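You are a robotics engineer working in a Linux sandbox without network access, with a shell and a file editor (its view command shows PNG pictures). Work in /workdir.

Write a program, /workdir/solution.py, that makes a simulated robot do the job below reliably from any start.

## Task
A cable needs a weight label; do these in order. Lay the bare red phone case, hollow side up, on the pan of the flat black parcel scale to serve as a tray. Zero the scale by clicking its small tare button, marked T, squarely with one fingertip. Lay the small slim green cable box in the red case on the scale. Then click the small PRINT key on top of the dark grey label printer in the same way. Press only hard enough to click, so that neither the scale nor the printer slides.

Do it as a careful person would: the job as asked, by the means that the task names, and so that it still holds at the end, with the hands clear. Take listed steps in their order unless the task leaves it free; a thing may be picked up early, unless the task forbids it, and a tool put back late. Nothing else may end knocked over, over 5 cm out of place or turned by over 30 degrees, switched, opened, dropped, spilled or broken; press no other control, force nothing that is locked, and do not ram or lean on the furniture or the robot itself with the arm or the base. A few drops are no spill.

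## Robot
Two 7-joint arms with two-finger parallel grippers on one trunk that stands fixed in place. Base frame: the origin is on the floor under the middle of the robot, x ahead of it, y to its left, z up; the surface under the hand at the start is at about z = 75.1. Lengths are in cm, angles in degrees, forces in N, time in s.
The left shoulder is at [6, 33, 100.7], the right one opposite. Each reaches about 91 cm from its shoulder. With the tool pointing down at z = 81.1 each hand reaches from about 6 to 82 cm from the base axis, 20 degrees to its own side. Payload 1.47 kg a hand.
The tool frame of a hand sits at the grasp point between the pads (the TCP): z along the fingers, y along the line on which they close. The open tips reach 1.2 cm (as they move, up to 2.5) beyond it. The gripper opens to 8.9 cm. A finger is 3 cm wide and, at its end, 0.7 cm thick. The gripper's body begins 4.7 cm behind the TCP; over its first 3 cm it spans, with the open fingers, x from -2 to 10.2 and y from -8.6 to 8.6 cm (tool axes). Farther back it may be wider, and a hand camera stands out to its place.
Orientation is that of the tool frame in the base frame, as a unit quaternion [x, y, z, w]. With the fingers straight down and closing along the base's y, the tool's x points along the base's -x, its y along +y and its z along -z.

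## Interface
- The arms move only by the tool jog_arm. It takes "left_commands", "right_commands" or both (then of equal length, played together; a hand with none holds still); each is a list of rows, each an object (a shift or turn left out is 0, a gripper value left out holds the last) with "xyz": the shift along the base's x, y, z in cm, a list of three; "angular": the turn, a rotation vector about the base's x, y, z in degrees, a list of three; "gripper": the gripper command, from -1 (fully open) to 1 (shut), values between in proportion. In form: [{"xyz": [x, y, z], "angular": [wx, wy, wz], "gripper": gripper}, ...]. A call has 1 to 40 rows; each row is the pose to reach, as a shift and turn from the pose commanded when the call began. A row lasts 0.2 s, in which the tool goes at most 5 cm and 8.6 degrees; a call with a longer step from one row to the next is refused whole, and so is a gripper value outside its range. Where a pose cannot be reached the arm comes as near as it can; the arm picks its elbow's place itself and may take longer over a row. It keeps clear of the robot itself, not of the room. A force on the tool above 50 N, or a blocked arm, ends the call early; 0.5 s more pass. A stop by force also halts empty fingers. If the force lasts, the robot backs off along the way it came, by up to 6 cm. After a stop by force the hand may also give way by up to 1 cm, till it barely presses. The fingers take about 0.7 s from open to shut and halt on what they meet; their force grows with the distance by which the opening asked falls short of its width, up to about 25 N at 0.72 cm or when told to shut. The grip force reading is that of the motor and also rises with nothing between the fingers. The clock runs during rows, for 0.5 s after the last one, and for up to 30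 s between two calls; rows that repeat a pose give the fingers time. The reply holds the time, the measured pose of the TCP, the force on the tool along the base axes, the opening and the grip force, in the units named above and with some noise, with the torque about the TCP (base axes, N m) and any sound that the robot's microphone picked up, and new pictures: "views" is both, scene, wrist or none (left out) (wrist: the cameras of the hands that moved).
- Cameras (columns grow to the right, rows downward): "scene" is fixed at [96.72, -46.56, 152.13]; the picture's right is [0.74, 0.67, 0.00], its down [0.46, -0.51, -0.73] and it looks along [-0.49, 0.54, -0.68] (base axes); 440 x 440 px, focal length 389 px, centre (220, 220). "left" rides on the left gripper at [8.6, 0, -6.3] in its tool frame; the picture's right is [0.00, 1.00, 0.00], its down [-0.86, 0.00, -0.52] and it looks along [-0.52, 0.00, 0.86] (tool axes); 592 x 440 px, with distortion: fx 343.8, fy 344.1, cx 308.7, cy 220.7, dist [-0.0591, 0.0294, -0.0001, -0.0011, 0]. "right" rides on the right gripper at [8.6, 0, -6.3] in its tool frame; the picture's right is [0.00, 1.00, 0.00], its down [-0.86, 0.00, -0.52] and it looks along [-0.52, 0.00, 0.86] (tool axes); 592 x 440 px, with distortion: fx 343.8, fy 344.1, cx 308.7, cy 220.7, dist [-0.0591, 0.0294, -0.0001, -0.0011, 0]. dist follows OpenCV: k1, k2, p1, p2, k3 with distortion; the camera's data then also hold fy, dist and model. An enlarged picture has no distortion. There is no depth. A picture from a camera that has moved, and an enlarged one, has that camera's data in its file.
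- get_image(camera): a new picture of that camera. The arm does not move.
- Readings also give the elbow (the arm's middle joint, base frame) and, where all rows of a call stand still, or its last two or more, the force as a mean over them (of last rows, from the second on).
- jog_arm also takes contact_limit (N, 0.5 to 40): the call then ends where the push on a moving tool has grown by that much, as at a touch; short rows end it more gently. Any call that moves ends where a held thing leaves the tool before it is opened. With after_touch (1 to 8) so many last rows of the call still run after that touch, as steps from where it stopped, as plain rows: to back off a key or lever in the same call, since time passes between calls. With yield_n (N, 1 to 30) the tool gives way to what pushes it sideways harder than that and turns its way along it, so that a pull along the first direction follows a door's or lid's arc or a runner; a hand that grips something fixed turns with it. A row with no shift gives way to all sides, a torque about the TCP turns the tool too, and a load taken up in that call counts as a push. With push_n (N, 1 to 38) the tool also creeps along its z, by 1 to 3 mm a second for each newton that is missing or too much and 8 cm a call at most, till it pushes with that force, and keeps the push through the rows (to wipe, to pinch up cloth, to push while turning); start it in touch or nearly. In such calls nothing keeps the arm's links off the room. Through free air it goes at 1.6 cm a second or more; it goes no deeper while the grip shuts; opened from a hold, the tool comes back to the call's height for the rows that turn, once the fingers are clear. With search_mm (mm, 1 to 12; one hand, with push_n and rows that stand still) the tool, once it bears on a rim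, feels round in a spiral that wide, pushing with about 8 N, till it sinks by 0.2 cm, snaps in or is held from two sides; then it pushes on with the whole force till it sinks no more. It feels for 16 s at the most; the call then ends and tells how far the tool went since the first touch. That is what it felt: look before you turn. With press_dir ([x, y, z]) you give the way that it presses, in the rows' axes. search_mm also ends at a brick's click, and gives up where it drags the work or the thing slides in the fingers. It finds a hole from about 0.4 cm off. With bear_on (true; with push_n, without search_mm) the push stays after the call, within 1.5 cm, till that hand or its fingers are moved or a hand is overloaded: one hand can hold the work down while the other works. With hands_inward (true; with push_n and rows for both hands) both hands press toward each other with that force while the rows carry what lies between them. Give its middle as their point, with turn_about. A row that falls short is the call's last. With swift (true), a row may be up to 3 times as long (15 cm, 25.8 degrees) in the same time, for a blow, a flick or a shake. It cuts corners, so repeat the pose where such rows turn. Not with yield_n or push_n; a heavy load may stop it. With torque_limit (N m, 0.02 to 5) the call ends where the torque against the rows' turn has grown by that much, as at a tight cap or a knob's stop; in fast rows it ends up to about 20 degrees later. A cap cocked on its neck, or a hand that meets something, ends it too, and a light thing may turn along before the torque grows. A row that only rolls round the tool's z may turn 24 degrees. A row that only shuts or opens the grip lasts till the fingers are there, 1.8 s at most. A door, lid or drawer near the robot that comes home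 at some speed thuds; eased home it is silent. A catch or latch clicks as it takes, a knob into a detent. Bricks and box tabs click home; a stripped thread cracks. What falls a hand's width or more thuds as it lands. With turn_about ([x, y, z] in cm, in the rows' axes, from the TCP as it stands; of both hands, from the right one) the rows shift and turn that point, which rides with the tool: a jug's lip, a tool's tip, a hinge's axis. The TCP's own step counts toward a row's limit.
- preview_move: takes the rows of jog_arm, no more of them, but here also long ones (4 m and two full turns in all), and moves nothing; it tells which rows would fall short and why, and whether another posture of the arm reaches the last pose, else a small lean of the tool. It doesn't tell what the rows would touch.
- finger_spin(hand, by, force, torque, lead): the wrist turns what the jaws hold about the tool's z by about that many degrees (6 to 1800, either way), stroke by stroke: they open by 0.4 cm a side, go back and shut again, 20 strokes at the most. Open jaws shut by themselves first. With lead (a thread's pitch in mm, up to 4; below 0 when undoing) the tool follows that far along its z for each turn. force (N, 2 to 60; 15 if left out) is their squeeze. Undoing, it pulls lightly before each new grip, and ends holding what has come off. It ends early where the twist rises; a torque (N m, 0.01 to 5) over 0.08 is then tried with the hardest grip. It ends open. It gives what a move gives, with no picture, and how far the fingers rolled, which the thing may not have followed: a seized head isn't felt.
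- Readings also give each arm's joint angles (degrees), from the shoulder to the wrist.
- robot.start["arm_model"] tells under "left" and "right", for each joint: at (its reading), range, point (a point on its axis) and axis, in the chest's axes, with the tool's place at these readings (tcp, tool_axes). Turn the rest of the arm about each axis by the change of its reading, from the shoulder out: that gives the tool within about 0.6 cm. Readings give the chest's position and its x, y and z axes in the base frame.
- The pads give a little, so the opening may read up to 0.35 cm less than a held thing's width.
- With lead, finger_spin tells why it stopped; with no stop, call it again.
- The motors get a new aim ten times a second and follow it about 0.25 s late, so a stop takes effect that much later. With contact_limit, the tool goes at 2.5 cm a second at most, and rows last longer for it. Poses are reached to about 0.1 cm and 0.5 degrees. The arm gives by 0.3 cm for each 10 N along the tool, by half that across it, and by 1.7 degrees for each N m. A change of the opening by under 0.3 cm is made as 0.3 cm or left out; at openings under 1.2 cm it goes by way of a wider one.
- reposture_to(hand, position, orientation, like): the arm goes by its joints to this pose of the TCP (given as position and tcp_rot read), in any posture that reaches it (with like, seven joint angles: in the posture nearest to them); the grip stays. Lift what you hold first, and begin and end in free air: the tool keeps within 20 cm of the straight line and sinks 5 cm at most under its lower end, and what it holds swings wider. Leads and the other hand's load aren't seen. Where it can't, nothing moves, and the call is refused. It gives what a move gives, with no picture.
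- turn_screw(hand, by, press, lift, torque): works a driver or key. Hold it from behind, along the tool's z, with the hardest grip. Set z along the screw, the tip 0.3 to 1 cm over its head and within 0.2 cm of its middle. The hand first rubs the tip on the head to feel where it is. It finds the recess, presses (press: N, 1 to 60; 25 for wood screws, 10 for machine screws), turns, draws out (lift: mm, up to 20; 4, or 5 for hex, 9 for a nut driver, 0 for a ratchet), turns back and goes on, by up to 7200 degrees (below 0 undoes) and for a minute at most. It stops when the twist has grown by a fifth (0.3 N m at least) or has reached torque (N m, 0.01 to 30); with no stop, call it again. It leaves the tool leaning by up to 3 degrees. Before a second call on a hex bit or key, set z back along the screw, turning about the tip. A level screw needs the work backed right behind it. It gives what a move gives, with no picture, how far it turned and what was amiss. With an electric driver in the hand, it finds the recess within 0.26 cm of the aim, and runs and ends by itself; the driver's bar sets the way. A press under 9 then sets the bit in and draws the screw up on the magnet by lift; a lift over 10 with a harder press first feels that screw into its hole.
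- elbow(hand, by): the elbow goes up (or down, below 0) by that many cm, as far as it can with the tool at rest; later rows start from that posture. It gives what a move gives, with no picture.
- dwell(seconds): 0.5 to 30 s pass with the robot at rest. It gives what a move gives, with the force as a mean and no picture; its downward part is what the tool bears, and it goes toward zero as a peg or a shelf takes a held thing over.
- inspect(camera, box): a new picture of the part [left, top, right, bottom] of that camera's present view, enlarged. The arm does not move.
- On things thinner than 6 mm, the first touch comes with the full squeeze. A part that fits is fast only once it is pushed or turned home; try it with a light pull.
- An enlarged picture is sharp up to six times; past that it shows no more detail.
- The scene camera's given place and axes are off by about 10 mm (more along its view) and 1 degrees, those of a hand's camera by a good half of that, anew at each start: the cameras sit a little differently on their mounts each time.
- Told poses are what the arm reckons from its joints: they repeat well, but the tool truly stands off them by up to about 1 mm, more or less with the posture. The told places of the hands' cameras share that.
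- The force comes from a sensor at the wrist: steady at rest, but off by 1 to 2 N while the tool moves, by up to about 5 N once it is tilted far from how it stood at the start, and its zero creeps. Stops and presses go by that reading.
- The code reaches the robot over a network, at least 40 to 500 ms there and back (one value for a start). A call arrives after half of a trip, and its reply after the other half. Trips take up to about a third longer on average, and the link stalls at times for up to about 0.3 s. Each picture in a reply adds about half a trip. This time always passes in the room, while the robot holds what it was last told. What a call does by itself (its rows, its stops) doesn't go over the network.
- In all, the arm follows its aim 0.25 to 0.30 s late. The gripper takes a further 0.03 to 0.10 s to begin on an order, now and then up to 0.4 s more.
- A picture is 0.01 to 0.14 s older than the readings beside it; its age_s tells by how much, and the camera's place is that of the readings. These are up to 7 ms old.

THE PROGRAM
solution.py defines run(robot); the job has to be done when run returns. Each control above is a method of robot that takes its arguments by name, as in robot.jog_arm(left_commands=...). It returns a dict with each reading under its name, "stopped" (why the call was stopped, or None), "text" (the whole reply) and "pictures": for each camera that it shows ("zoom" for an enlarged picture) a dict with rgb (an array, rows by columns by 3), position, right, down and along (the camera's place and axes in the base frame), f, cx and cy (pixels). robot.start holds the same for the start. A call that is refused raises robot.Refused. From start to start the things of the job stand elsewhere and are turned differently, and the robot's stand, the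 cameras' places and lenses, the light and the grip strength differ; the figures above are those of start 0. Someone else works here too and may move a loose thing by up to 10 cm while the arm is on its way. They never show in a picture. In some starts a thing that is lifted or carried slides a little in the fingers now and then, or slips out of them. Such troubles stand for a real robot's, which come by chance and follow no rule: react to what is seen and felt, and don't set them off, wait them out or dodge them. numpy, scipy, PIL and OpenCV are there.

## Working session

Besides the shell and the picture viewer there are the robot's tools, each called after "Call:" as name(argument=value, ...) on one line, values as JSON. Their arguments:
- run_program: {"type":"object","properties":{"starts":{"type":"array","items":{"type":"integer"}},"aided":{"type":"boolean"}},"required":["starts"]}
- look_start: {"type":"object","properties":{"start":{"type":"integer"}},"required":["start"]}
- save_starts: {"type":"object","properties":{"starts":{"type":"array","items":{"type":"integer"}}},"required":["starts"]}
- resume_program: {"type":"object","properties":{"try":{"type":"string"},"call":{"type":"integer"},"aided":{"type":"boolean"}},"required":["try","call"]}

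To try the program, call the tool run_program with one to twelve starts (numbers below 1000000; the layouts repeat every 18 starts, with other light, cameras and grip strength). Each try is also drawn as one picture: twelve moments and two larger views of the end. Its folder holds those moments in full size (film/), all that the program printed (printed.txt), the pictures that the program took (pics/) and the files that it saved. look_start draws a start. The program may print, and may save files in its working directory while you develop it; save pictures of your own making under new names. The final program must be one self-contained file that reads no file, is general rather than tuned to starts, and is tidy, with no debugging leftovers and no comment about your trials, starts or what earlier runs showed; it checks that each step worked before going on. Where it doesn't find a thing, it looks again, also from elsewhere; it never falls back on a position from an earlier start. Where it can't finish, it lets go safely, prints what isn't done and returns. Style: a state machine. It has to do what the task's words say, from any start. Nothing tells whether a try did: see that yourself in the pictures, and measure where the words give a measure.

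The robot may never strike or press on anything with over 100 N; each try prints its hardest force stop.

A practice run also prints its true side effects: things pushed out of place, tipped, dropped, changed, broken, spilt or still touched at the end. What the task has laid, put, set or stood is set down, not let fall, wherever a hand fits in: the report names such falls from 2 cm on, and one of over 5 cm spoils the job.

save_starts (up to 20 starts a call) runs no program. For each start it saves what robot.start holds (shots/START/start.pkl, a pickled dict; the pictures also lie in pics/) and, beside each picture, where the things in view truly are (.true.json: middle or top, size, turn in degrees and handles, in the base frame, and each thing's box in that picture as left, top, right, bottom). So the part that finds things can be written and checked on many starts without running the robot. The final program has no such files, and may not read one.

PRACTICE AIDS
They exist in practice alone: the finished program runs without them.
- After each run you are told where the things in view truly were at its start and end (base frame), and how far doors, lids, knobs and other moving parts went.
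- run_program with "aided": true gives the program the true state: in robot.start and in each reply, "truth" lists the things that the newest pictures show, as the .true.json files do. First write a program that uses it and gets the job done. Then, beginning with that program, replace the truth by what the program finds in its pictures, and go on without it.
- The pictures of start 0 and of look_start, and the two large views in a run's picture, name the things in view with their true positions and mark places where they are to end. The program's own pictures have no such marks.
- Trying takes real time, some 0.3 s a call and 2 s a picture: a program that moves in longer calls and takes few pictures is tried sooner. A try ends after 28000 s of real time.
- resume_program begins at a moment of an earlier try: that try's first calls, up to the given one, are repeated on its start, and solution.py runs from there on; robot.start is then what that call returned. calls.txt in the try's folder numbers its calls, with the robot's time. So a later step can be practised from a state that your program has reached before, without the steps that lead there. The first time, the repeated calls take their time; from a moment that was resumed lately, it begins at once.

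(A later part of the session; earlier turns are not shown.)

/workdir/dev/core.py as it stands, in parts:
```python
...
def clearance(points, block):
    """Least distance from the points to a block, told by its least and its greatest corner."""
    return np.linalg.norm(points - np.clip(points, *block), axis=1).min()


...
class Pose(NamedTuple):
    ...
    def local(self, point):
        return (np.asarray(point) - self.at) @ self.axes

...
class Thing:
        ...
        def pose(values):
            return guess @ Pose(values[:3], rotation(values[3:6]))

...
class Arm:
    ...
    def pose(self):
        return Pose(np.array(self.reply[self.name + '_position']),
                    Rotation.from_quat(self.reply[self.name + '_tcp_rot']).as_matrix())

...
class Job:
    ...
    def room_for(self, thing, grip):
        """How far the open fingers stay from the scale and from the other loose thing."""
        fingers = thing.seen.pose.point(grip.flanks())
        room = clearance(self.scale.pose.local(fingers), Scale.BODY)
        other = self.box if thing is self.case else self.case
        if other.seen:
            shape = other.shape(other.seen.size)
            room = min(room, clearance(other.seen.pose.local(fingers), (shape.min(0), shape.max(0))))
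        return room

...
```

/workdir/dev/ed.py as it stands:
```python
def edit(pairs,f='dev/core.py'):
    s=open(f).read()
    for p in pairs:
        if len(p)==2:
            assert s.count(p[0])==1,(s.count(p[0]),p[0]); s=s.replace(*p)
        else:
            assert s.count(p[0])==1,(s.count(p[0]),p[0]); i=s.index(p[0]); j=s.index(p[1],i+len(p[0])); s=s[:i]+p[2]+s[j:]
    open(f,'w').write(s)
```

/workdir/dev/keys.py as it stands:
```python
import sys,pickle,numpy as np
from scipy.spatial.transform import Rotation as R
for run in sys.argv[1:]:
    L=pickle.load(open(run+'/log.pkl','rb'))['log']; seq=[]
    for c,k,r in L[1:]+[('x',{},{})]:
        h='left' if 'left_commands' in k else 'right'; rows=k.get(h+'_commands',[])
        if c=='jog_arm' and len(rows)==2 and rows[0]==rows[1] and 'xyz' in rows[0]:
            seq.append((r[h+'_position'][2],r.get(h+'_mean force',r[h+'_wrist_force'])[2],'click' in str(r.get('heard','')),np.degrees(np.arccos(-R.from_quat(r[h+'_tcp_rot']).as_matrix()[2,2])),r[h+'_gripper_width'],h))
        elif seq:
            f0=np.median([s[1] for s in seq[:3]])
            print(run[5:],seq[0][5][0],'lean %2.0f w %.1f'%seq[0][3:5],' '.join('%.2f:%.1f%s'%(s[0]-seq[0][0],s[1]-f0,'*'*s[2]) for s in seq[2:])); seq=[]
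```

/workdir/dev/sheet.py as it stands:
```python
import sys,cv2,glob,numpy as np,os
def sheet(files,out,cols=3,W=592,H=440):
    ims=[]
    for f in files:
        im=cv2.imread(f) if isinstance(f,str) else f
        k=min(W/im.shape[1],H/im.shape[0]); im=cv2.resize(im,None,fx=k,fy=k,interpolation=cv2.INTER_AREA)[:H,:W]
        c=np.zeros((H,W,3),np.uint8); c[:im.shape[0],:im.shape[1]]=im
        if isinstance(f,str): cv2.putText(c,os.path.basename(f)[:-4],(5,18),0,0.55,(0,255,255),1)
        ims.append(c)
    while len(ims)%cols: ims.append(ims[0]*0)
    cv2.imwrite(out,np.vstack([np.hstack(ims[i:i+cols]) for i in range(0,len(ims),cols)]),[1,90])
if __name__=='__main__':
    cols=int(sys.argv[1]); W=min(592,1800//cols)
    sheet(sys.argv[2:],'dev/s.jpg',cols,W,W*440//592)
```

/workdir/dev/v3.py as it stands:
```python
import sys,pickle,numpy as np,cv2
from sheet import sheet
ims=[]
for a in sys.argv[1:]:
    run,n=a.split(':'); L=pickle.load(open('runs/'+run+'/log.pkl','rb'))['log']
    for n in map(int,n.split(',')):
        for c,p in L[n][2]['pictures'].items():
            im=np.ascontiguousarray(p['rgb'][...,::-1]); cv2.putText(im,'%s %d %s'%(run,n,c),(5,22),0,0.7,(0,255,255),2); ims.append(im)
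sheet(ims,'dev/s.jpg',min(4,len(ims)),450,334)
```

Call:
run_program(starts=[1806,1840,1842,1844,1847,1850], aided=true)

```text
start 1806: the program ran to its end; ended at 211 s after 134 calls; force stops 0; side effects: none; picture: runs/015_start1806/film.png
truly, at the start (base frame, cm): bare phone case middle [29.2, -9.5, 75.5], turned 1.0 degrees; parcel scale pan top [49.8, -16.7, 76.7], turned -84.0 degrees; parcel scale tare button middle [40.0, -23.3, 76.8], slid to -0.0 (shut 0.0, open 0.2); cable box middle [39.3, 20.4, 75.8], turned 10.0 degrees; red phone case top [29.2, -9.5, 75.1], turned 1.0 degrees; print key middle [86.8, 3.3, 83.1], slid to -0.0 (shut 0.0, open 0.2); parcel scale middle [48.0, -16.9, 75.8], turned -84.0 degrees; packed phone case middle [61.5, 1.0, 75.5], turned -84.0 degrees; empty yellow-topped sleeve middle [59.9, 13.9, 75.0]; bare phone case middle [56.2, 26.1, 75.5], turned -80.0 degrees; screen glass middle [63.2, -28.4, 75.9], turned -84.0 degrees; customer phone middle [63.2, -28.4, 75.4], turned -84.0 degrees; bare phone case middle [55.2, 35.6, 75.5], turned -86.0 degrees
truly, at the end (base frame, cm): bare phone case middle [49.6, -16.6, 77.3], turned 6.0 degrees; parcel scale pan top [49.8, -16.7, 76.7], turned -84.0 degrees; parcel scale tare button middle [40.0, -23.3, 76.8], slid to -0.0 (shut 0.0, open 0.2); cable box middle [49.7, -16.6, 77.8], turned 6.0 degrees; red phone case top [49.6, -16.6, 76.9], turned 6.0 degrees; print key middle [86.8, 3.3, 83.1], slid to -0.0 (shut 0.0, open 0.2)
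truly, parts that move: parcel scale tare button slides from 0 (shut) to 2 (open) mm: -0 at the start, -0 to 2 on the way, -0 at the end; print key slides from 0 (shut) to 2 (open) mm: -0 at the start, -0 to 1.5 on the way, -0 at the end; curing lamp start key slides from 0 (shut) to 2 (open) mm: -0 at the start, -0 to -0 on the way, -0 at the end; curing lamp drawer slides from 0 (shut) to 175 (open) mm: 0 at the start, 0 to 0 on the way, 0 at the end; label printer lid turns from 0 (shut) to 105 (open) degrees: -0 at the start, -0 to -0 on the way, -0 at the end; sealer time dial turns from -45 (shut) to 45 (open) degrees: -45 at the start, -45 to -45 on the way, -45 at the end; sealer arm turns from -20 (shut) to 0 (open) degrees: -20 at the start, -20 to -20 on the way, -20 at the end
LAY_CASE: stopped in row 4 (right hand): the held thing left the tool; the commanded pose is now the measured one
Done: the cable is weighed and its label printed.

start 1840: the program ran to its end; ended at 249 s after 167 calls; force stops 0; side effects: none; picture: runs/015_start1840/film.png
truly, at the start (base frame, cm): bare phone case middle [27.4, 15.9, 76.1], turned -17.0 degrees; parcel scale pan top [46.9, -3.2, 77.4], turned -86.0 degrees; parcel scale tare button middle [36.9, -9.4, 77.5], slid to -0.0 (shut 0.0, open 0.2); cable box middle [27.1, 32.1, 76.5], turned -14.0 degrees; red phone case top [27.4, 15.9, 75.8], turned -17.0 degrees; print key middle [84.5, 15.7, 83.8], slid to -0.0 (shut 0.0, open 0.2); parcel scale middle [45.1, -3.3, 76.5], turned -86.0 degrees; screen glass middle [59.9, -15.3, 76.6], turned -86.0 degrees; customer phone middle [59.9, -15.3, 76.0], turned -86.0 degrees; sponge middle [59.9, -28.4, 77.2]; empty yellow-topped sleeve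 middle [57.9, 27.1, 75.7]; packed phone case middle [59.1, 14.2, 76.2], turned -86.0 degrees; bare phone case middle [54.6, 39.4, 76.1], turned -82.0 degrees
truly, at the end (base frame, cm): bare phone case middle [47.6, -3.3, 77.9], turned 0.0 degrees; parcel scale pan top [46.9, -3.2, 77.4], turned -86.0 degrees; parcel scale tare button middle [36.9, -9.4, 77.5], slid to -0.0 (shut 0.0, open 0.2); cable box middle [47.2, -3.3, 78.5], turned 1.0 degrees; red phone case top [47.6, -3.3, 77.6], turned 0.0 degrees; print key middle [84.5, 15.7, 83.8], slid to -0.0 (shut 0.0, open 0.2); bare phone case middle [53.9, 48.9, 76.1], turned -88.0 degrees
truly, parts that move: parcel scale tare button slides from 0 (shut) to 2 (open) mm: -0 at the start, -0 to 2 on the way, -0 at the end; print key slides from 0 (shut) to 2 (open) mm: -0 at the start, -0 to 1.3 on the way, -0 at the end; curing lamp start key slides from 0 (shut) to 2 (open) mm: -0 at the start, -0 to -0 on the way, -0 at the end; curing lamp drawer slides from 0 (shut) to 175 (open) mm: 0 at the start, 0 to 0 on the way, 0 at the end; label printer lid turns from 0 (shut) to 105 (open) degrees: -0 at the start, -0 to -0 on the way, -0 at the end; sealer arm turns from -20 (shut) to 0 (open) degrees: -20 at the start, -20 to -20 on the way, -20 at the end; sealer time dial turns from -45 (shut) to 45 (open) degrees: -45 at the start, -45 to -45 on the way, -45 at the end
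LAY_BOX: stopped in row 16 (left hand): the held thing left the tool; the commanded pose is now the measured one
TAKE_BOX: the fingers missed the cable box
TAKE_BOX: the fingers missed the cable box
Done: the cable is weighed and its label printed.

start 1842: the program ran to its end; ended at 216 s after 117 calls; force stops 0; side effects: none; picture: runs/015_start1842/film.png
truly, at the start (base frame, cm): bare phone case middle [29.2, -9.5, 76.2], turned 1.0 degrees; parcel scale pan top [49.8, -16.7, 77.4], turned -84.0 degrees; parcel scale tare button middle [40.0, -23.3, 77.5], slid to -0.0 (shut 0.0, open 0.2); cable box middle [39.3, 20.4, 76.5], turned 10.0 degrees; red phone case top [29.2, -9.5, 75.8], turned 1.0 degrees; print key middle [86.8, 3.3, 83.9], slid to -0.0 (shut 0.0, open 0.2); bare phone case middle [56.2, 26.1, 76.2], turned -80.0 degrees; empty yellow-topped sleeve middle [59.9, 13.9, 75.8]; packed phone case middle [61.5, 1.0, 76.2], turned -84.0 degrees; bare phone case middle [55.2, 35.6, 76.2], turned -86.0 degrees; parcel scale middle [48.0, -16.9, 76.5], turned -84.0 degrees; sealer time dial middle [66.1, 39.2, 79.0], turned to -45.0 degrees (shut -45.0, open 45.0)
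truly, at the end (base frame, cm): bare phone case middle [49.7, -16.5, 78.0], turned 6.0 degrees; parcel scale pan top [49.8, -16.7, 77.4], turned -84.0 degrees; parcel scale tare button middle [40.0, -23.3, 77.5], slid to -0.0 (shut 0.0, open 0.2); cable box middle [49.7, -16.6, 78.5], turned 6.0 degrees; red phone case top [49.7, -16.5, 77.6], turned 6.0 degrees; print key middle [86.8, 3.3, 83.9], slid to -0.0 (shut 0.0, open 0.2); desk charger middle [60.6, 56.7, 77.4], turned -84.0 degrees
truly, parts that move: parcel scale tare button slides from 0 (shut) to 2 (open) mm: -0 at the start, -0 to 2 on the way, -0 at the end; print key slides from 0 (shut) to 2 (open) mm: -0 at the start, -0 to 1.5 on the way, -0 at the end; sealer time dial turns from -45 (shut) to 45 (open) degrees: -45 at the start, -45 to -45 on the way, -45 at the end; curing lamp start key slides from 0 (shut) to 2 (open) mm: -0 at the start, -0 to -0 on the way, -0 at the end; curing lamp drawer slides from 0 (shut) to 175 (open) mm: 0 at the start, 0 to 0 on the way, 0 at the end; label printer lid turns from 0 (shut) to 105 (open) degrees: -0 at the start, -0 to -0 on the way, -0 at the end; sealer arm turns from -20 (shut) to 0 (open) degrees: -20 at the start, -20 to -20 on the way, -20 at the end
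Done: the cable is weighed and its label printed.

start 1844: the program ran to its end; ended at 217 s after 120 calls; force stops 0; side effects: none; picture: runs/015_start1844/film.png
truly, at the start (base frame, cm): bare phone case middle [26.0, 2.2, 75.5], turned -178.0 degrees; parcel scale pan top [44.1, -13.6, 76.7], turned -93.0 degrees; parcel scale tare button middle [33.4, -18.6, 76.8], slid to -0.0 (shut 0.0, open 0.2); cable box middle [30.6, 37.6, 75.8], turned -46.0 degrees; red phone case top [26.0, 2.2, 75.1], turned -178.0 degrees; print key middle [83.7, 0.6, 83.2], slid to -0.0 (shut 0.0, open 0.2); parcel scale middle [42.3, -13.5, 75.8], turned -93.0 degrees; screen glass middle [55.6, -27.2, 75.9], turned -93.0 degrees; customer phone middle [55.6, -27.2, 75.4], turned -93.0 degrees; bare phone case middle [56.9, 27.8, 75.5], turned -89.0 degrees; empty yellow-topped sleeve middle [58.7, 15.2, 75.1]; packed phone case middle [58.3, 2.2, 75.5], turned -93.0 degrees; bare phone case middle [57.3, 37.3, 75.5], turned -95.0 degrees; sponge middle [54.0, -40.1, 76.5]; sealer time dial middle [68.6, 39.2, 78.3], turned to -45.0 degrees (shut -45.0, open 45.0); curing lamp start key middle [79.6, -17.6, 81.2], slid to -0.0 (shut 0.0, open 0.2)
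truly, at the end (base frame, cm): bare phone case middle [44.0, -13.6, 77.3], turned 177.0 degrees; parcel scale pan top [44.1, -13.6, 76.7], turned -93.0 degrees; parcel scale tare button middle [33.4, -18.6, 76.8], slid to -0.0 (shut 0.0, open 0.2); cable box middle [44.0, -13.6, 77.8], turned 177.0 degrees; red phone case top [44.0, -13.6, 76.9], turned 177.0 degrees; print key middle [83.7, 0.6, 83.2], slid to -0.0 (shut 0.0, open 0.2); sponge middle [54.0, -40.1, 76.5]
truly, parts that move: parcel scale tare button slides from 0 (shut) to 2 (open) mm: -0 at the start, -0 to 2 on the way, -0 at the end; print key slides from 0 (shut) to 2 (open) mm: -0 at the start, -0 to 1.5 on the way, -0 at the end; sealer time dial turns from -45 (shut) to 45 (open) degrees: -45 at the start, -45 to -45 on the way, -45 at the end; curing lamp start key slides from 0 (shut) to 2 (open) mm: -0 at the start, -0 to -0 on the way, -0 at the end; curing lamp drawer slides from 0 (shut) to 175 (open) mm: 0 at the start, 0 to 0 on the way, 0 at the end; label printer lid turns from 0 (shut) to 105 (open) degrees: -0 at the start, -0 to -0 on the way, -0 at the end; sealer arm turns from -20 (shut) to 0 (open) degrees: -20 at the start, -20 to -20 on the way, -20 at the end
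Done: the cable is weighed and its label printed.

start 1847: the program ran to its end; ended at 183 s after 116 calls; force stops 0; side effects: none; picture: runs/015_start1847/film.png
truly, at the start (base frame, cm): bare phone case middle [37.8, 33.0, 75.0], turned -179.0 degrees; parcel scale pan top [48.5, -3.5, 76.2], turned -83.0 degrees; cable box middle [22.3, 51.3, 75.3], turned -121.0 degrees; red phone case top [37.8, 33.0, 74.6], turned -179.0 degrees; print key middle [85.3, 17.1, 82.7], slid to -0.0 (shut 0.0, open 0.2); parcel scale middle [46.7, -3.7, 75.3], turned -83.0 degrees; packed phone case middle [60.0, 14.5, 75.0], turned -83.0 degrees; screen glass middle [62.1, -15.0, 75.4], turned -83.0 degrees; customer phone middle [62.1, -15.0, 74.9], turned -83.0 degrees; bare phone case middle [54.3, 39.5, 75.0], turned -79.0 degrees; empty yellow-topped sleeve middle [58.2, 27.3, 74.6]; curing lamp start key middle [84.2, -1.6, 80.7], slid to -0.0 (shut 0.0, open 0.2); bare phone case middle [53.2, 48.9, 75.0], turned -85.0 degrees; sponge middle [62.6, -28.0, 76.0]; curing lamp drawer middle [86.8, 2.0, 75.7], slid to 0.0 (shut 0.0, open 17.5); curing lamp middle [90.3, 2.4, 77.5], turned -83.0 degrees
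truly, at the end (base frame, cm): bare phone case middle [48.4, -3.4, 76.8], turned -173.0 degrees; parcel scale pan top [48.5, -3.5, 76.2], turned -83.0 degrees; parcel scale tare button middle [38.8, -10.1, 76.3], slid to -0.0 (shut 0.0, open 0.2); cable box middle [48.4, -3.4, 77.3], turned -173.0 degrees; red phone case top [48.4, -3.4, 76.4], turned -173.0 degrees; print key middle [85.3, 17.1, 82.7], slid to -0.0 (shut 0.0, open 0.2); bare phone case middle [53.2, 48.9, 75.0], turned -85.0 degrees
truly, parts that move: print key slides from 0 (shut) to 2 (open) mm: -0 at the start, -0 to 1.5 on the way, -0 at the end; curing lamp start key slides from 0 (shut) to 2 (open) mm: -0 at the start, -0 to -0 on the way, -0 at the end; curing lamp drawer slides from 0 (shut) to 175 (open) mm: 0 at the start, 0 to 0 on the way, 0 at the end; parcel scale tare button slides from 0 (shut) to 2 (open) mm: -0 at the start, -0 to 2 on the way, -0 at the end; label printer lid turns from 0 (shut) to 105 (open) degrees: -0 at the start, -0 to -0 on the way, -0 at the end; sealer arm turns from -20 (shut) to 0 (open) degrees: -20 at the start, -20 to -20 on the way, -20 at the end; sealer time dial turns from -45 (shut) to 45 (open) degrees: -45 at the start, -45 to -45 on the way, -45 at the end
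Done: the cable is weighed and its label printed.

start 1850: the program ran to its end; ended at 167 s after 108 calls; force stops 0; side effects: none; picture: runs/015_start1850/film.png
truly, at the start (base frame, cm): bare phone case middle [34.4, -5.3, 75.2], turned 172.0 degrees; parcel scale pan top [46.8, -23.7, 76.4], turned -89.0 degrees; cable box middle [23.6, 15.0, 75.5], turned -3.0 degrees; red phone case top [34.4, -5.3, 74.8], turned 172.0 degrees; print key middle [85.4, -6.7, 82.8], slid to -0.0 (shut 0.0, open 0.2); screen glass middle [59.3, -36.5, 75.6], turned -89.0 degrees; customer phone middle [59.3, -36.5, 75.1], turned -89.0 degrees; parcel scale middle [45.0, -23.8, 75.5], turned -89.0 degrees; sponge middle [58.6, -49.5, 76.2]; curing lamp start key middle [82.6, -25.2, 80.8], slid to -0.0 (shut 0.0, open 0.2); empty yellow-topped sleeve middle [59.4, 6.0, 74.7]; bare phone case middle [56.7, 18.5, 75.2], turned -85.0 degrees; packed phone case middle [59.9, -6.9, 75.2], turned -89.0 degrees; bare phone case middle [56.5, 28.0, 75.2], turned -91.0 degrees; curing lamp drawer middle [85.5, -21.9, 75.9], slid to 0.0 (shut 0.0, open 17.5); curing lamp middle [89.0, -21.8, 77.7], turned -89.0 degrees
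truly, at the end (base frame, cm): bare phone case middle [46.7, -23.5, 77.0], turned -179.0 degrees; parcel scale pan top [46.8, -23.7, 76.4], turned -89.0 degrees; parcel scale tare button middle [36.6, -29.4, 76.5], slid to -0.0 (shut 0.0, open 0.2); cable box middle [46.7, -23.5, 77.5], turned 1.0 degrees; red phone case top [46.7, -23.5, 76.6], turned -179.0 degrees; print key middle [85.4, -6.7, 82.8], slid to -0.0 (shut 0.0, open 0.2); sponge middle [58.6, -49.5, 76.2]
truly, parts that move: print key slides from 0 (shut) to 2 (open) mm: -0 at the start, -0 to 1.5 on the way, -0 at the end; curing lamp start key slides from 0 (shut) to 2 (open) mm: -0 at the start, -0 to -0 on the way, -0 at the end; curing lamp drawer slides from 0 (shut) to 175 (open) mm: 0 at the start, 0 to 0 on the way, 0 at the end; parcel scale tare button slides from 0 (shut) to 2 (open) mm: -0 at the start, -0 to 1.6 on the way, -0 at the end; label printer lid turns from 0 (shut) to 105 (open) degrees: -0 at the start, -0 to -0 on the way, -0 at the end; sealer arm turns from -20 (shut) to 0 (open) degrees: -20 at the start, -20 to -20 on the way, -20 at the end; sealer time dial turns from -45 (shut) to 45 (open) degrees: -45 at the start, -45 to -45 on the way, -45 at the end
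Done: the cable is weighed and its label printed.
```

```bash
cd /workdir && for r in runs/015_*; do echo $r; grep -h "GRIP\|SETBACK" $r/trace.txt | cut -c1-130; done; python3 dev/keys.py runs/015_* | cut -c1-250; awk '/STATE CHECK_TARE/{p=1} p' runs/015_start1840/trace.txt | grep -v preview | sed -n '18,95p' | sed 's/\[[-0-9, ]*\] F/F/' | cut -c1-150
```

```text
runs/015_start1806
 GRIP red case Grip(tips=(0, 3.9, 0.4), width=0.2, opening=2.4) room 7.77
SETBACK lay_case stopped in row 4 (right hand): the held thing left the tool; the commanded pose is now the measured one
 GRIP red case Grip(tips=(0, 3.9, 0.4), width=0.2, opening=2.4) room 8.98
 GRIP cable box Grip(tips=(0, 0, 1.25), width=3.0, opening=3.8) room 27.61
runs/015_start1840
 GRIP red case Grip(tips=(0, 3.9, 0.4), width=0.2, opening=2.4) room 9.05
 GRIP cable box Grip(tips=(0, 0, 1.25), width=3.0, opening=3.8) room 25.38
SETBACK lay_box stopped in row 16 (left hand): the held thing left the tool; the commanded pose is now the measured one
 GRIP cable box Grip(tips=(0, 0, 1.25), width=3.0, opening=3.8) room 0.80
SETBACK take_box the fingers missed the cable box
 GRIP cable box Grip(tips=(0, 0, 1.25), width=3.0, opening=3.8) room 0.48
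SETBACK take_box the fingers missed the cable box
 GRIP cable box Grip(tips=(2.45, 0, 0.5), width=3.0, opening=4.6) room 0.36
runs/015_start1842
 GRIP red case Grip(tips=(0, 3.9, 0.4), width=0.2, opening=2.4) room 7.76
 GRIP cable box Grip(tips=(0, 0, 1.25), width=3.0, opening=3.8) room 27.53
runs/015_start1844
 GRIP red case Grip(tips=(0, 3.9, 0.4), width=0.2, opening=2.4) room 8.14
 GRIP cable box Grip(tips=(0, 0, 1.25), width=3.0, opening=3.8) room 38.11
runs/015_start1847
 GRIP red case Grip(tips=(0, 3.9, 0.4), width=0.2, opening=2.4) room 14.10
 GRIP cable box Grip(tips=(0, 0, 1.25), width=3.0, opening=3.8) room 45.37
runs/015_start1850
 GRIP red case Grip(tips=(0, 3.9, 0.4), width=0.2, opening=2.4) room 8.54
 GRIP cable box Grip(tips=(0, 0, 1.25), width=3.0, opening=3.8) room 29.26
015_start1806 r lean  0 w 8.9 -0.31:-0.2 -0.42:0.2 -0.54:1.4 -0.68:2.5* -0.82:5.1
015_start1806 l lean 26 w 8.0 -0.31:0.0 -0.38:-0.3 -0.55:0.5 -0.66:1.6* -0.77:2.9
015_start1840 l lean  0 w 8.9 -0.32:0.0 -0.51:0.6 -0.58:1.2 -0.73:2.1* -0.84:4.6
015_start1840 l lean 12 w 8.8 -0.25:0.0 -0.41:0.4 -0.43:1.3 -0.53:2.8* -0.64:4.1
015_start1842 r lean  0 w 8.9 -0.30:0.0 -0.53:-0.1 -0.58:0.8 -0.70:1.9* -0.89:4.0
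015_start1842 l lean 26 w 8.1 -0.32:0.1 -0.39:-0.1 -0.56:0.7 -0.58:1.3 -0.71:2.6* -0.80:4.8
015_start1844 r lean  0 w 8.9 -0.28:0.1 -0.51:-0.1 -0.56:0.8 -0.71:2.0* -0.87:4.3
015_start1844 l lean 20 w 8.9 -0.28:0.0 -0.39:0.0 -0.49:1.2 -0.60:2.1* -0.73:4.2
015_start1847 l lean  0 w 8.9 -0.33:-0.3 -0.40:0.0 -0.56:1.9 -0.65:2.3* -0.84:3.8
015_start1847 l lean 12 w 8.9 -0.41:0.1 -0.48:-0.3 -0.61:1.3 -0.69:2.4* -0.80:3.6
015_start1850 r lean  0 w 8.9 -0.33:-0.2 -0.55:-0.1 -0.61:1.0 -0.74:2.8* -0.87:3.9
015_start1850 r lean 18 w 8.9 -0.22:0.2 -0.45:-0.4 -0.49:0.4 -0.59:1.6* -0.70:3.6
 find cable box [27.12 32.15 75.53] yaw 75.7 tilt 0.2 (9.8, 3.0, 1.8) ov 0.99 vis 1.00
 refined case [46.7  -3.18 77.33] yaw 93.9 tilt 0.3 | box [27.08 32.11 75.6 ] yaw 75.8 tilt 0.0
   81 jog l t 123.4 [27.04, 32.06, 79.33] F [-0.1, -0.2, -0.1] w 2.96 8.1    
STATE TAKE_BOX -> LAY_BOX
   82 jog l t 124.8 [26.99, 32.1, 83.36] F [0.0, 0.0, -0.4] w 2.96 7.7    
   83 jog l t 125.6 [27.02, 32.07, 83.32] F [-0.1, 0.1, -0.4] w 2.96 7.1 PIC   
 find cable box [27.09 32.22 79.45] yaw 76.0 tilt 0.8 (9.8, 3.0, 1.8) ov 1.00 vis 0.90
 hold [0.  0.  3.7] yaw 180.0 tilt 0.0
   84 jog l t 129.5 [45.32, -0.66, 83.34] F [0.0, -0.1, -0.1] w 2.65 0.2   stopped in row 16 (left hand): the held thing left the tool; the commanded 
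SETBACK lay_box stopped in row 16 (left hand): the held thing left the tool; the commanded pose is now the measured one
   85 jog l t 130.9 [45.35, -0.68, 83.34] F [0.1, 0.0, -0.2] w 3.85 0.1    
   86 jog l t 132.1 [45.29, -0.71, 87.63] F [0.0, -0.2, 0.2] w 3.85 0.2    
   87 rep l t 133.7 [42.21, 2.06, 96.83] F [0.3, 0.3, -0.2] w 3.85 0.1    
   88 jog l t 135.3 [42.22, 2.03, 96.79] F [0.0, -0.1, -0.1] w 8.89 0.1    
   89 jog l t 136.2 [42.22, 2.03, 96.79] F [0.0, -0.1, -0.1] w 8.89 0.0 PIC   
 find cable box [41.71  4.21 77.46] yaw 92.7 tilt 6.6 (9.8, 3.0, 1.8) ov 0.95 vis 1.00
 find red case [47.19 -3.26 77.27] yaw 91.0 tilt 2.0 (16.4, 8.0, 1.1) ov 0.98 vis 1.00
STATE CHECK_BOX -> TAKE_BOX
 find cable box [41.71  4.21 77.46] yaw 92.7 tilt 6.6 (9.8, 3.0, 1.8) ov 0.95 vis 1.00
   90 jog l t 138.6 [42.24, 2.03, 110.0] F [0.2, -0.1, -0.1] w 8.89 0.1    
   91 rep l t 141.2 [30.98, 58.0, 109.96] F [0.0, 0.1, -0.3] w 8.89 0.1    
   92 rep r t 144.0 [41.24, 4.13, 93.11] F [0.5, -0.2, 0.3] w 8.89 0.1    
 GRIP cable box Grip(tips=(0, 0, 1.25), width=3.0, opening=3.8) room 0.80
   94 jog r t 144.9 [41.28, 4.08, 93.13] F [0.5, -0.2, 0.3] w 8.89 0.1 PIC   
 find cable box [41.72  4.38 78.47] yaw 93.1 tilt 10.1 (9.8, 3.0, 1.8) ov 0.93 vis 1.00
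 refined case [47.19 -3.26 77.27] yaw 91.0 tilt 2.0 | box [41.73  4.16 77.4 ] yaw 92.6 tilt 0.0
   95 jog r t 146.4 [41.7, 4.12, 85.62] F [0.1, 0.5, 0.1] w 8.89 0.1    
   96 jog r t 147.3 [41.71, 4.11, 85.61] F [0.1, 0.3, 0.0] w 8.89 0.0 PIC   
 find cable box [41.79  4.36 78.31] yaw 93.0 tilt 7.6 (9.8, 3.0, 1.8) ov 0.94 vis 1.00
 refined case [47.19 -3.26 77.27] yaw 91.0 tilt 2.0 | box [41.73  4.21 78.03] yaw 92.8 tilt 5.4
   97 jog r t 149.0 [41.72, 4.13, 85.62] F [0.0, 0.0, -0.3] w 3.8 0.1    
   98 jog r t 149.9 [41.33, 3.85, 84.13] F [0.0, 0.2, 0.2] w 3.8 0.1    
   99 jog r t 153.1 [41.44, 4.02, 81.73] F [-0.2, 0.3, 0.4] w 3.8 0.1  CL  
   100 jog r t 153.9 [41.43, 4.0, 81.73] F [-0.3, 0.3, 0.5] w 3.8 0.0 PIC   
 find cable box [41.88  4.38 78.26] yaw 92.9 tilt 15.3 (9.8, 3.0, 1.8) ov 0.98 vis 1.00
 refined case [47.19 -3.26 77.27] yaw 91.0 tilt 2.0 | box [41.73  4.13 77.86] yaw 93.2 tilt 5.8
   101 jog r t 155.5 [41.43, 4.03, 81.78] F [0.4, 0.7, 2.4] w 2.68 0.2    
SETBACK take_box the fingers missed the cable box
   102 jog r t 157.1 [41.45, 4.02, 81.68] F [0.0, 0.1, 0.7] w 3.8 0.0    
   103 jog r t 158.5 [41.44, 3.96, 87.56] F [0.2, 0.2, 0.3] w 3.8 0.1    
   104 rep r t 160.2 [38.92, 1.23, 95.26] F [0.9, 0.5, 0.3] w 3.8 0.1    
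   105 jog r t 161.9 [38.93, 1.25, 95.26] F [1.0, 0.5, 0.4] w 8.89 0.0    
   106 jog r t 162.7 [38.93, 1.25, 95.26] F [0.8, 0.5, 0.3] w 8.89 0.0 PIC   
 find cable box [41.65  4.3  76.9 ] yaw 91.7 tilt 4.5 (9.8, 3.0, 1.8) ov 0.84 vis 1.00
   107 rep r t 164.5 [41.67, 4.34, 93.15] F [-0.2, 0.4, 0.0] w 8.89 0.1    
 GRIP cable box Grip(tips=(0, 0, 1.25), width=3.0, opening=3.8) room 0.48
   109 jog r t 165.4 [41.66, 4.31, 93.14] F [-0.1, 0.3, 0.3] w 8.89 0.0 PIC   
 find cable box [41.65  4.39 78.35] yaw 91.9 tilt 7.1 (9.8, 3.0, 1.8) ov 0.92 vis 1.00
 refined case [47.19 -3.26 77.27] yaw 91.0 tilt 2.0 | box [41.61  4.33 77.98] yaw 91.8 tilt 8.0
   110 jog r t 166.8 [41.6, 3.19, 86.12] F [0.2, 0.8, 0.4] w 8.89 0.0    
   111 jog r t 167.6 [41.62, 3.2, 86.09] F [0.3, 0.5, 0.2] w 8.89 0.2 PIC   
 find cable box [41.73  4.31 78.19] yaw 91.9 tilt 7.7 (9.8, 3.0, 1.8) ov 0.93 vis 1.00
 refined case [47.19 -3.26 77.27] yaw 91.0 tilt 2.0 | box [41.75  4.35 78.21] yaw 91.8 tilt 9.3
   112 jog r t 169.4 [41.62, 3.2, 86.08] F [0.3, 0.7, 0.1] w 3.85 0.1    
   113 jog r t 170.4 [41.06, 3.65, 84.21] F [0.2, -0.1, 0.4] w 3.85 0.1    
   114 jog r t 173.4 [41.36, 3.91, 81.87] F [0.2, 0.1, 0.1] w 3.85 0.1  CL  
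   115 jog r t 174.3 [41.36, 3.91, 81.89] F [0.2, 0.1, 0.2] w 3.85 0.0 PIC   
 find cable box [41.93  4.33 78.16] yaw 91.9 tilt 20.7 (9.8, 3.0, 1.8) ov 0.97 vis 1.00
 refined case [47.19 -3.26 77.27] yaw 91.0 tilt 2.0 | box [41.94  4.28 78.05] yaw 91.8 tilt 20.5
   116 jog r t 175.8 [41.37, 3.93, 81.95] F [0.9, 0.6, 1.6] w 2.65 0.4    
SETBACK take_box the fingers missed the cable box
   117 jog r t 177.2 [41.38, 3.92, 81.84] F [-0.1, 0.5, 0.7] w 3.85 0.1    
   118 jog r t 178.7 [41.32, 3.96, 87.58] F [0.4, 0.4, 0.4] w 3.85 0.1    
   119 rep r t 180.4 [38.93, 1.4, 95.5] F [0.4, 1.4, 0.5] w 3.85 0.1    
   120 jog r t 182.0 [38.95, 1.43, 95.49] F [0.9, 0.9, 0.6] w 8.89 0.1    
   121 jog r t 182.8 [38.95, 1.43, 95.49] F [0.8, 1.0, 0.3] w 8.89 0.1 PIC   
 find cable box [41.96  4.26 77.11] yaw 91.5 tilt 0.7 (9.8, 3.0, 1.8) ov 0.97 vis 1.00
   122 jog r t 185.3 [38.96, 1.4, 110.05] F [1.1, 0.9, 0.6] w 8.89 0.0    
   123 rep r t 187.9 [30.97, -58.02, 109.98] F [0.1, -0.1, 0.1] w 8.89 0.0    
   124 rep l t 190.4 [41.88, 6.71, 92.36] F [0.0, -0.1, -0.1] w 8.89 0.0    
 GRIP cable box Grip(tips=(2.45, 0, 0.5), width=3.0, opening=4.6) room 0.36
   126 jog l t 191.3 [41.88, 6.71, 92.36] F [0.0, 0.0, -0.2] w 8.89 0.0 PIC   
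 find cable box [42.01  4.18 77.37] yaw 91.5 tilt 1.5 (9.8, 3.0, 1.8) ov 0.97 vis 1.00
 refined case [47.19 -3.26 77.27] yaw 91.0 tilt 2.0 | box [42.02  4.23 77.4 ] yaw 91.5 tilt 0.0
   127 jog l t 192.8 [41.97, 6.67, 84.84] F [-0.3, -0.1, 0.0] w 8.89 0.0    
   128 jog l t 193.7 [41.96, 6.68, 84.86] F [-0.2, 0.1, 0.0] w 8.89 0.1 PIC   
 find cable box [41.95  4.18 77.37] yaw 91.5 tilt 0.3 (9.8, 3.0, 1.8) ov 0.98 vis 1.00
 refined case [47.19 -3.26 77.27] yaw 91.0 tilt 2.0 | box [41.95  4.2  77.4 ] yaw 91.5 tilt 0.0
```

```bash
cd /workdir && python3 dev/v3.py 015_start1840:89,96,100,106,115,121 >/dev/null; ls -la dev/s.jpg
```

```text
-rw-r--r-- 1 agent agent 198825 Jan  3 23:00 dev/s.jpg
```

View /workdir/dev/s.jpg

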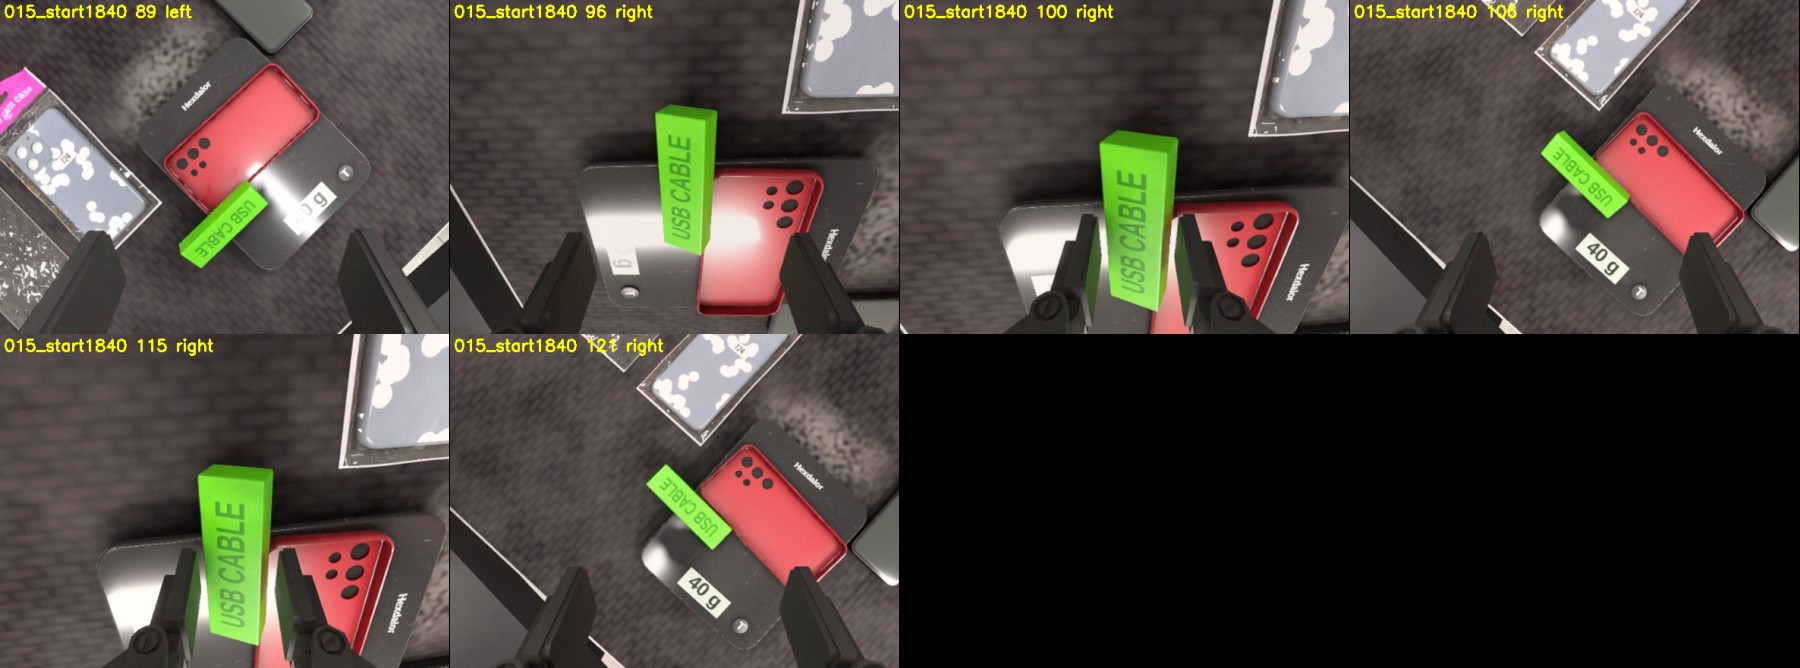

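```bash
cd /workdir && cat > dev/e.py <<'E'
import sys; sys.path.insert(0,'dev')
from ed import edit
edit([
('''from the scale and from the other loose thing."""''','''from the scale and, round the case, from the cable box."""'''),
('''        other = self.box if thing is self.case else self.case
''','''        return room''','''        if thing is self.case and self.box.seen:
            shape = self.box.shape(self.box.seen.size)
            room = min(room, clearance(self.box.seen.pose.local(fingers), (shape.min(0), shape.max(0))))
'''),
])
E
python3 dev/e.py; cat dev/core.py dev/wrap.py > solution.py; python3 -c "import solution"; sed -n 40,44p runs/011_start1806/calls.txt | cut -c1-150
```

```text
40 67.6 s jog_arm
41 68.5 s jog_arm
42 69.7 s jog_arm
43 71.5 s jog_arm
44 73.3 s jog_arm
```

Call:
resume_program(try="011_start1806", call=41)

```text
start 1806: the program ran to its end; ended at 254 s after 118 calls; force stops 0; side effects: none; picture: runs/016_start1806/film.png
truly, at the start (base frame, cm): bare phone case middle [29.2, -9.5, 75.5], turned 1.0 degrees; parcel scale pan top [49.8, -16.7, 76.7], turned -84.0 degrees; parcel scale tare button middle [40.0, -23.3, 76.8], slid to -0.0 (shut 0.0, open 0.2); cable box middle [39.3, 20.4, 75.8], turned 10.0 degrees; red phone case top [29.2, -9.5, 75.1], turned 1.0 degrees; print key middle [86.8, 3.3, 83.1], slid to -0.0 (shut 0.0, open 0.2); parcel scale middle [48.0, -16.9, 75.8], turned -84.0 degrees; packed phone case middle [61.5, 1.0, 75.5], turned -84.0 degrees; empty yellow-topped sleeve middle [59.9, 13.9, 75.0]; bare phone case middle [56.2, 26.1, 75.5], turned -80.0 degrees; screen glass middle [63.2, -28.4, 75.9], turned -84.0 degrees; customer phone middle [63.2, -28.4, 75.4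], turned -84.0 degrees; bare phone case middle [55.2, 35.6, 75.5], turned -86.0 degrees
truly, at the end (base frame, cm): bare phone case middle [49.7, -16.6, 77.3], turned 6.0 degrees; parcel scale pan top [49.8, -16.7, 76.7], turned -84.0 degrees; parcel scale tare button middle [40.0, -23.3, 76.8], slid to -0.0 (shut 0.0, open 0.2); cable box middle [49.9, -16.6, 77.8], turned 6.0 degrees; red phone case top [49.7, -16.6, 76.9], turned 6.0 degrees; print key middle [86.8, 3.3, 83.1], slid to -0.0 (shut 0.0, open 0.2)
truly, parts that move: parcel scale tare button slides from 0 (shut) to 2 (open) mm: -0 at the start, -0 to 2 on the way, -0 at the end; print key slides from 0 (shut) to 2 (open) mm: -0 at the start, -0 to 1.5 on the way, -0 at the end; curing lamp start key slides from 0 (shut) to 2 (open) mm: -0 at the start, -0 to -0 on the way, -0 at the end; curing lamp drawer slides from 0 (shut) to 175 (open) mm: 0 at the start, 0 to 0 on the way, 0 at the end; label printer lid turns from 0 (shut) to 105 (open) degrees: -0 at the start, -0 to -0 on the way, -0 at the end; sealer time dial turns from -45 (shut) to 45 (open) degrees: -45 at the start, -45 to -45 on the way, -45 at the end; sealer arm turns from -20 (shut) to 0 (open) degrees: -20 at the start, -20 to -20 on the way, -20 at the end
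Done: the cable is weighed and its label printed.
```

```bash
cd /workdir && grep -h "GRIP\|SETBACK\|refined case" runs/016_start1806/trace.txt | cut -c1-130 | head -5
```

```text
 GRIP red case Grip(tips=(0, 3.9, 0.4), width=0.2, opening=2.4) room 5.84
 refined case [ 31.68 -14.88  75.02] yaw 92.8 tilt 0.0 | box [39.16 20.26 74.65] yaw 100.1 tilt 1.1
 refined case [ 31.74 -14.88  75.02] yaw 92.7 tilt 0.0 | box [39.16 20.26 74.65] yaw 100.1 tilt 1.1
 refined case [ 31.75 -14.88  75.02] yaw 92.7 tilt 0.0 | box [39.16 20.26 74.65] yaw 100.1 tilt 1.1
 GRIP cable box Grip(tips=(0.0, 0, 0.5), width=3.0, opening=4.6) room 27.52
```

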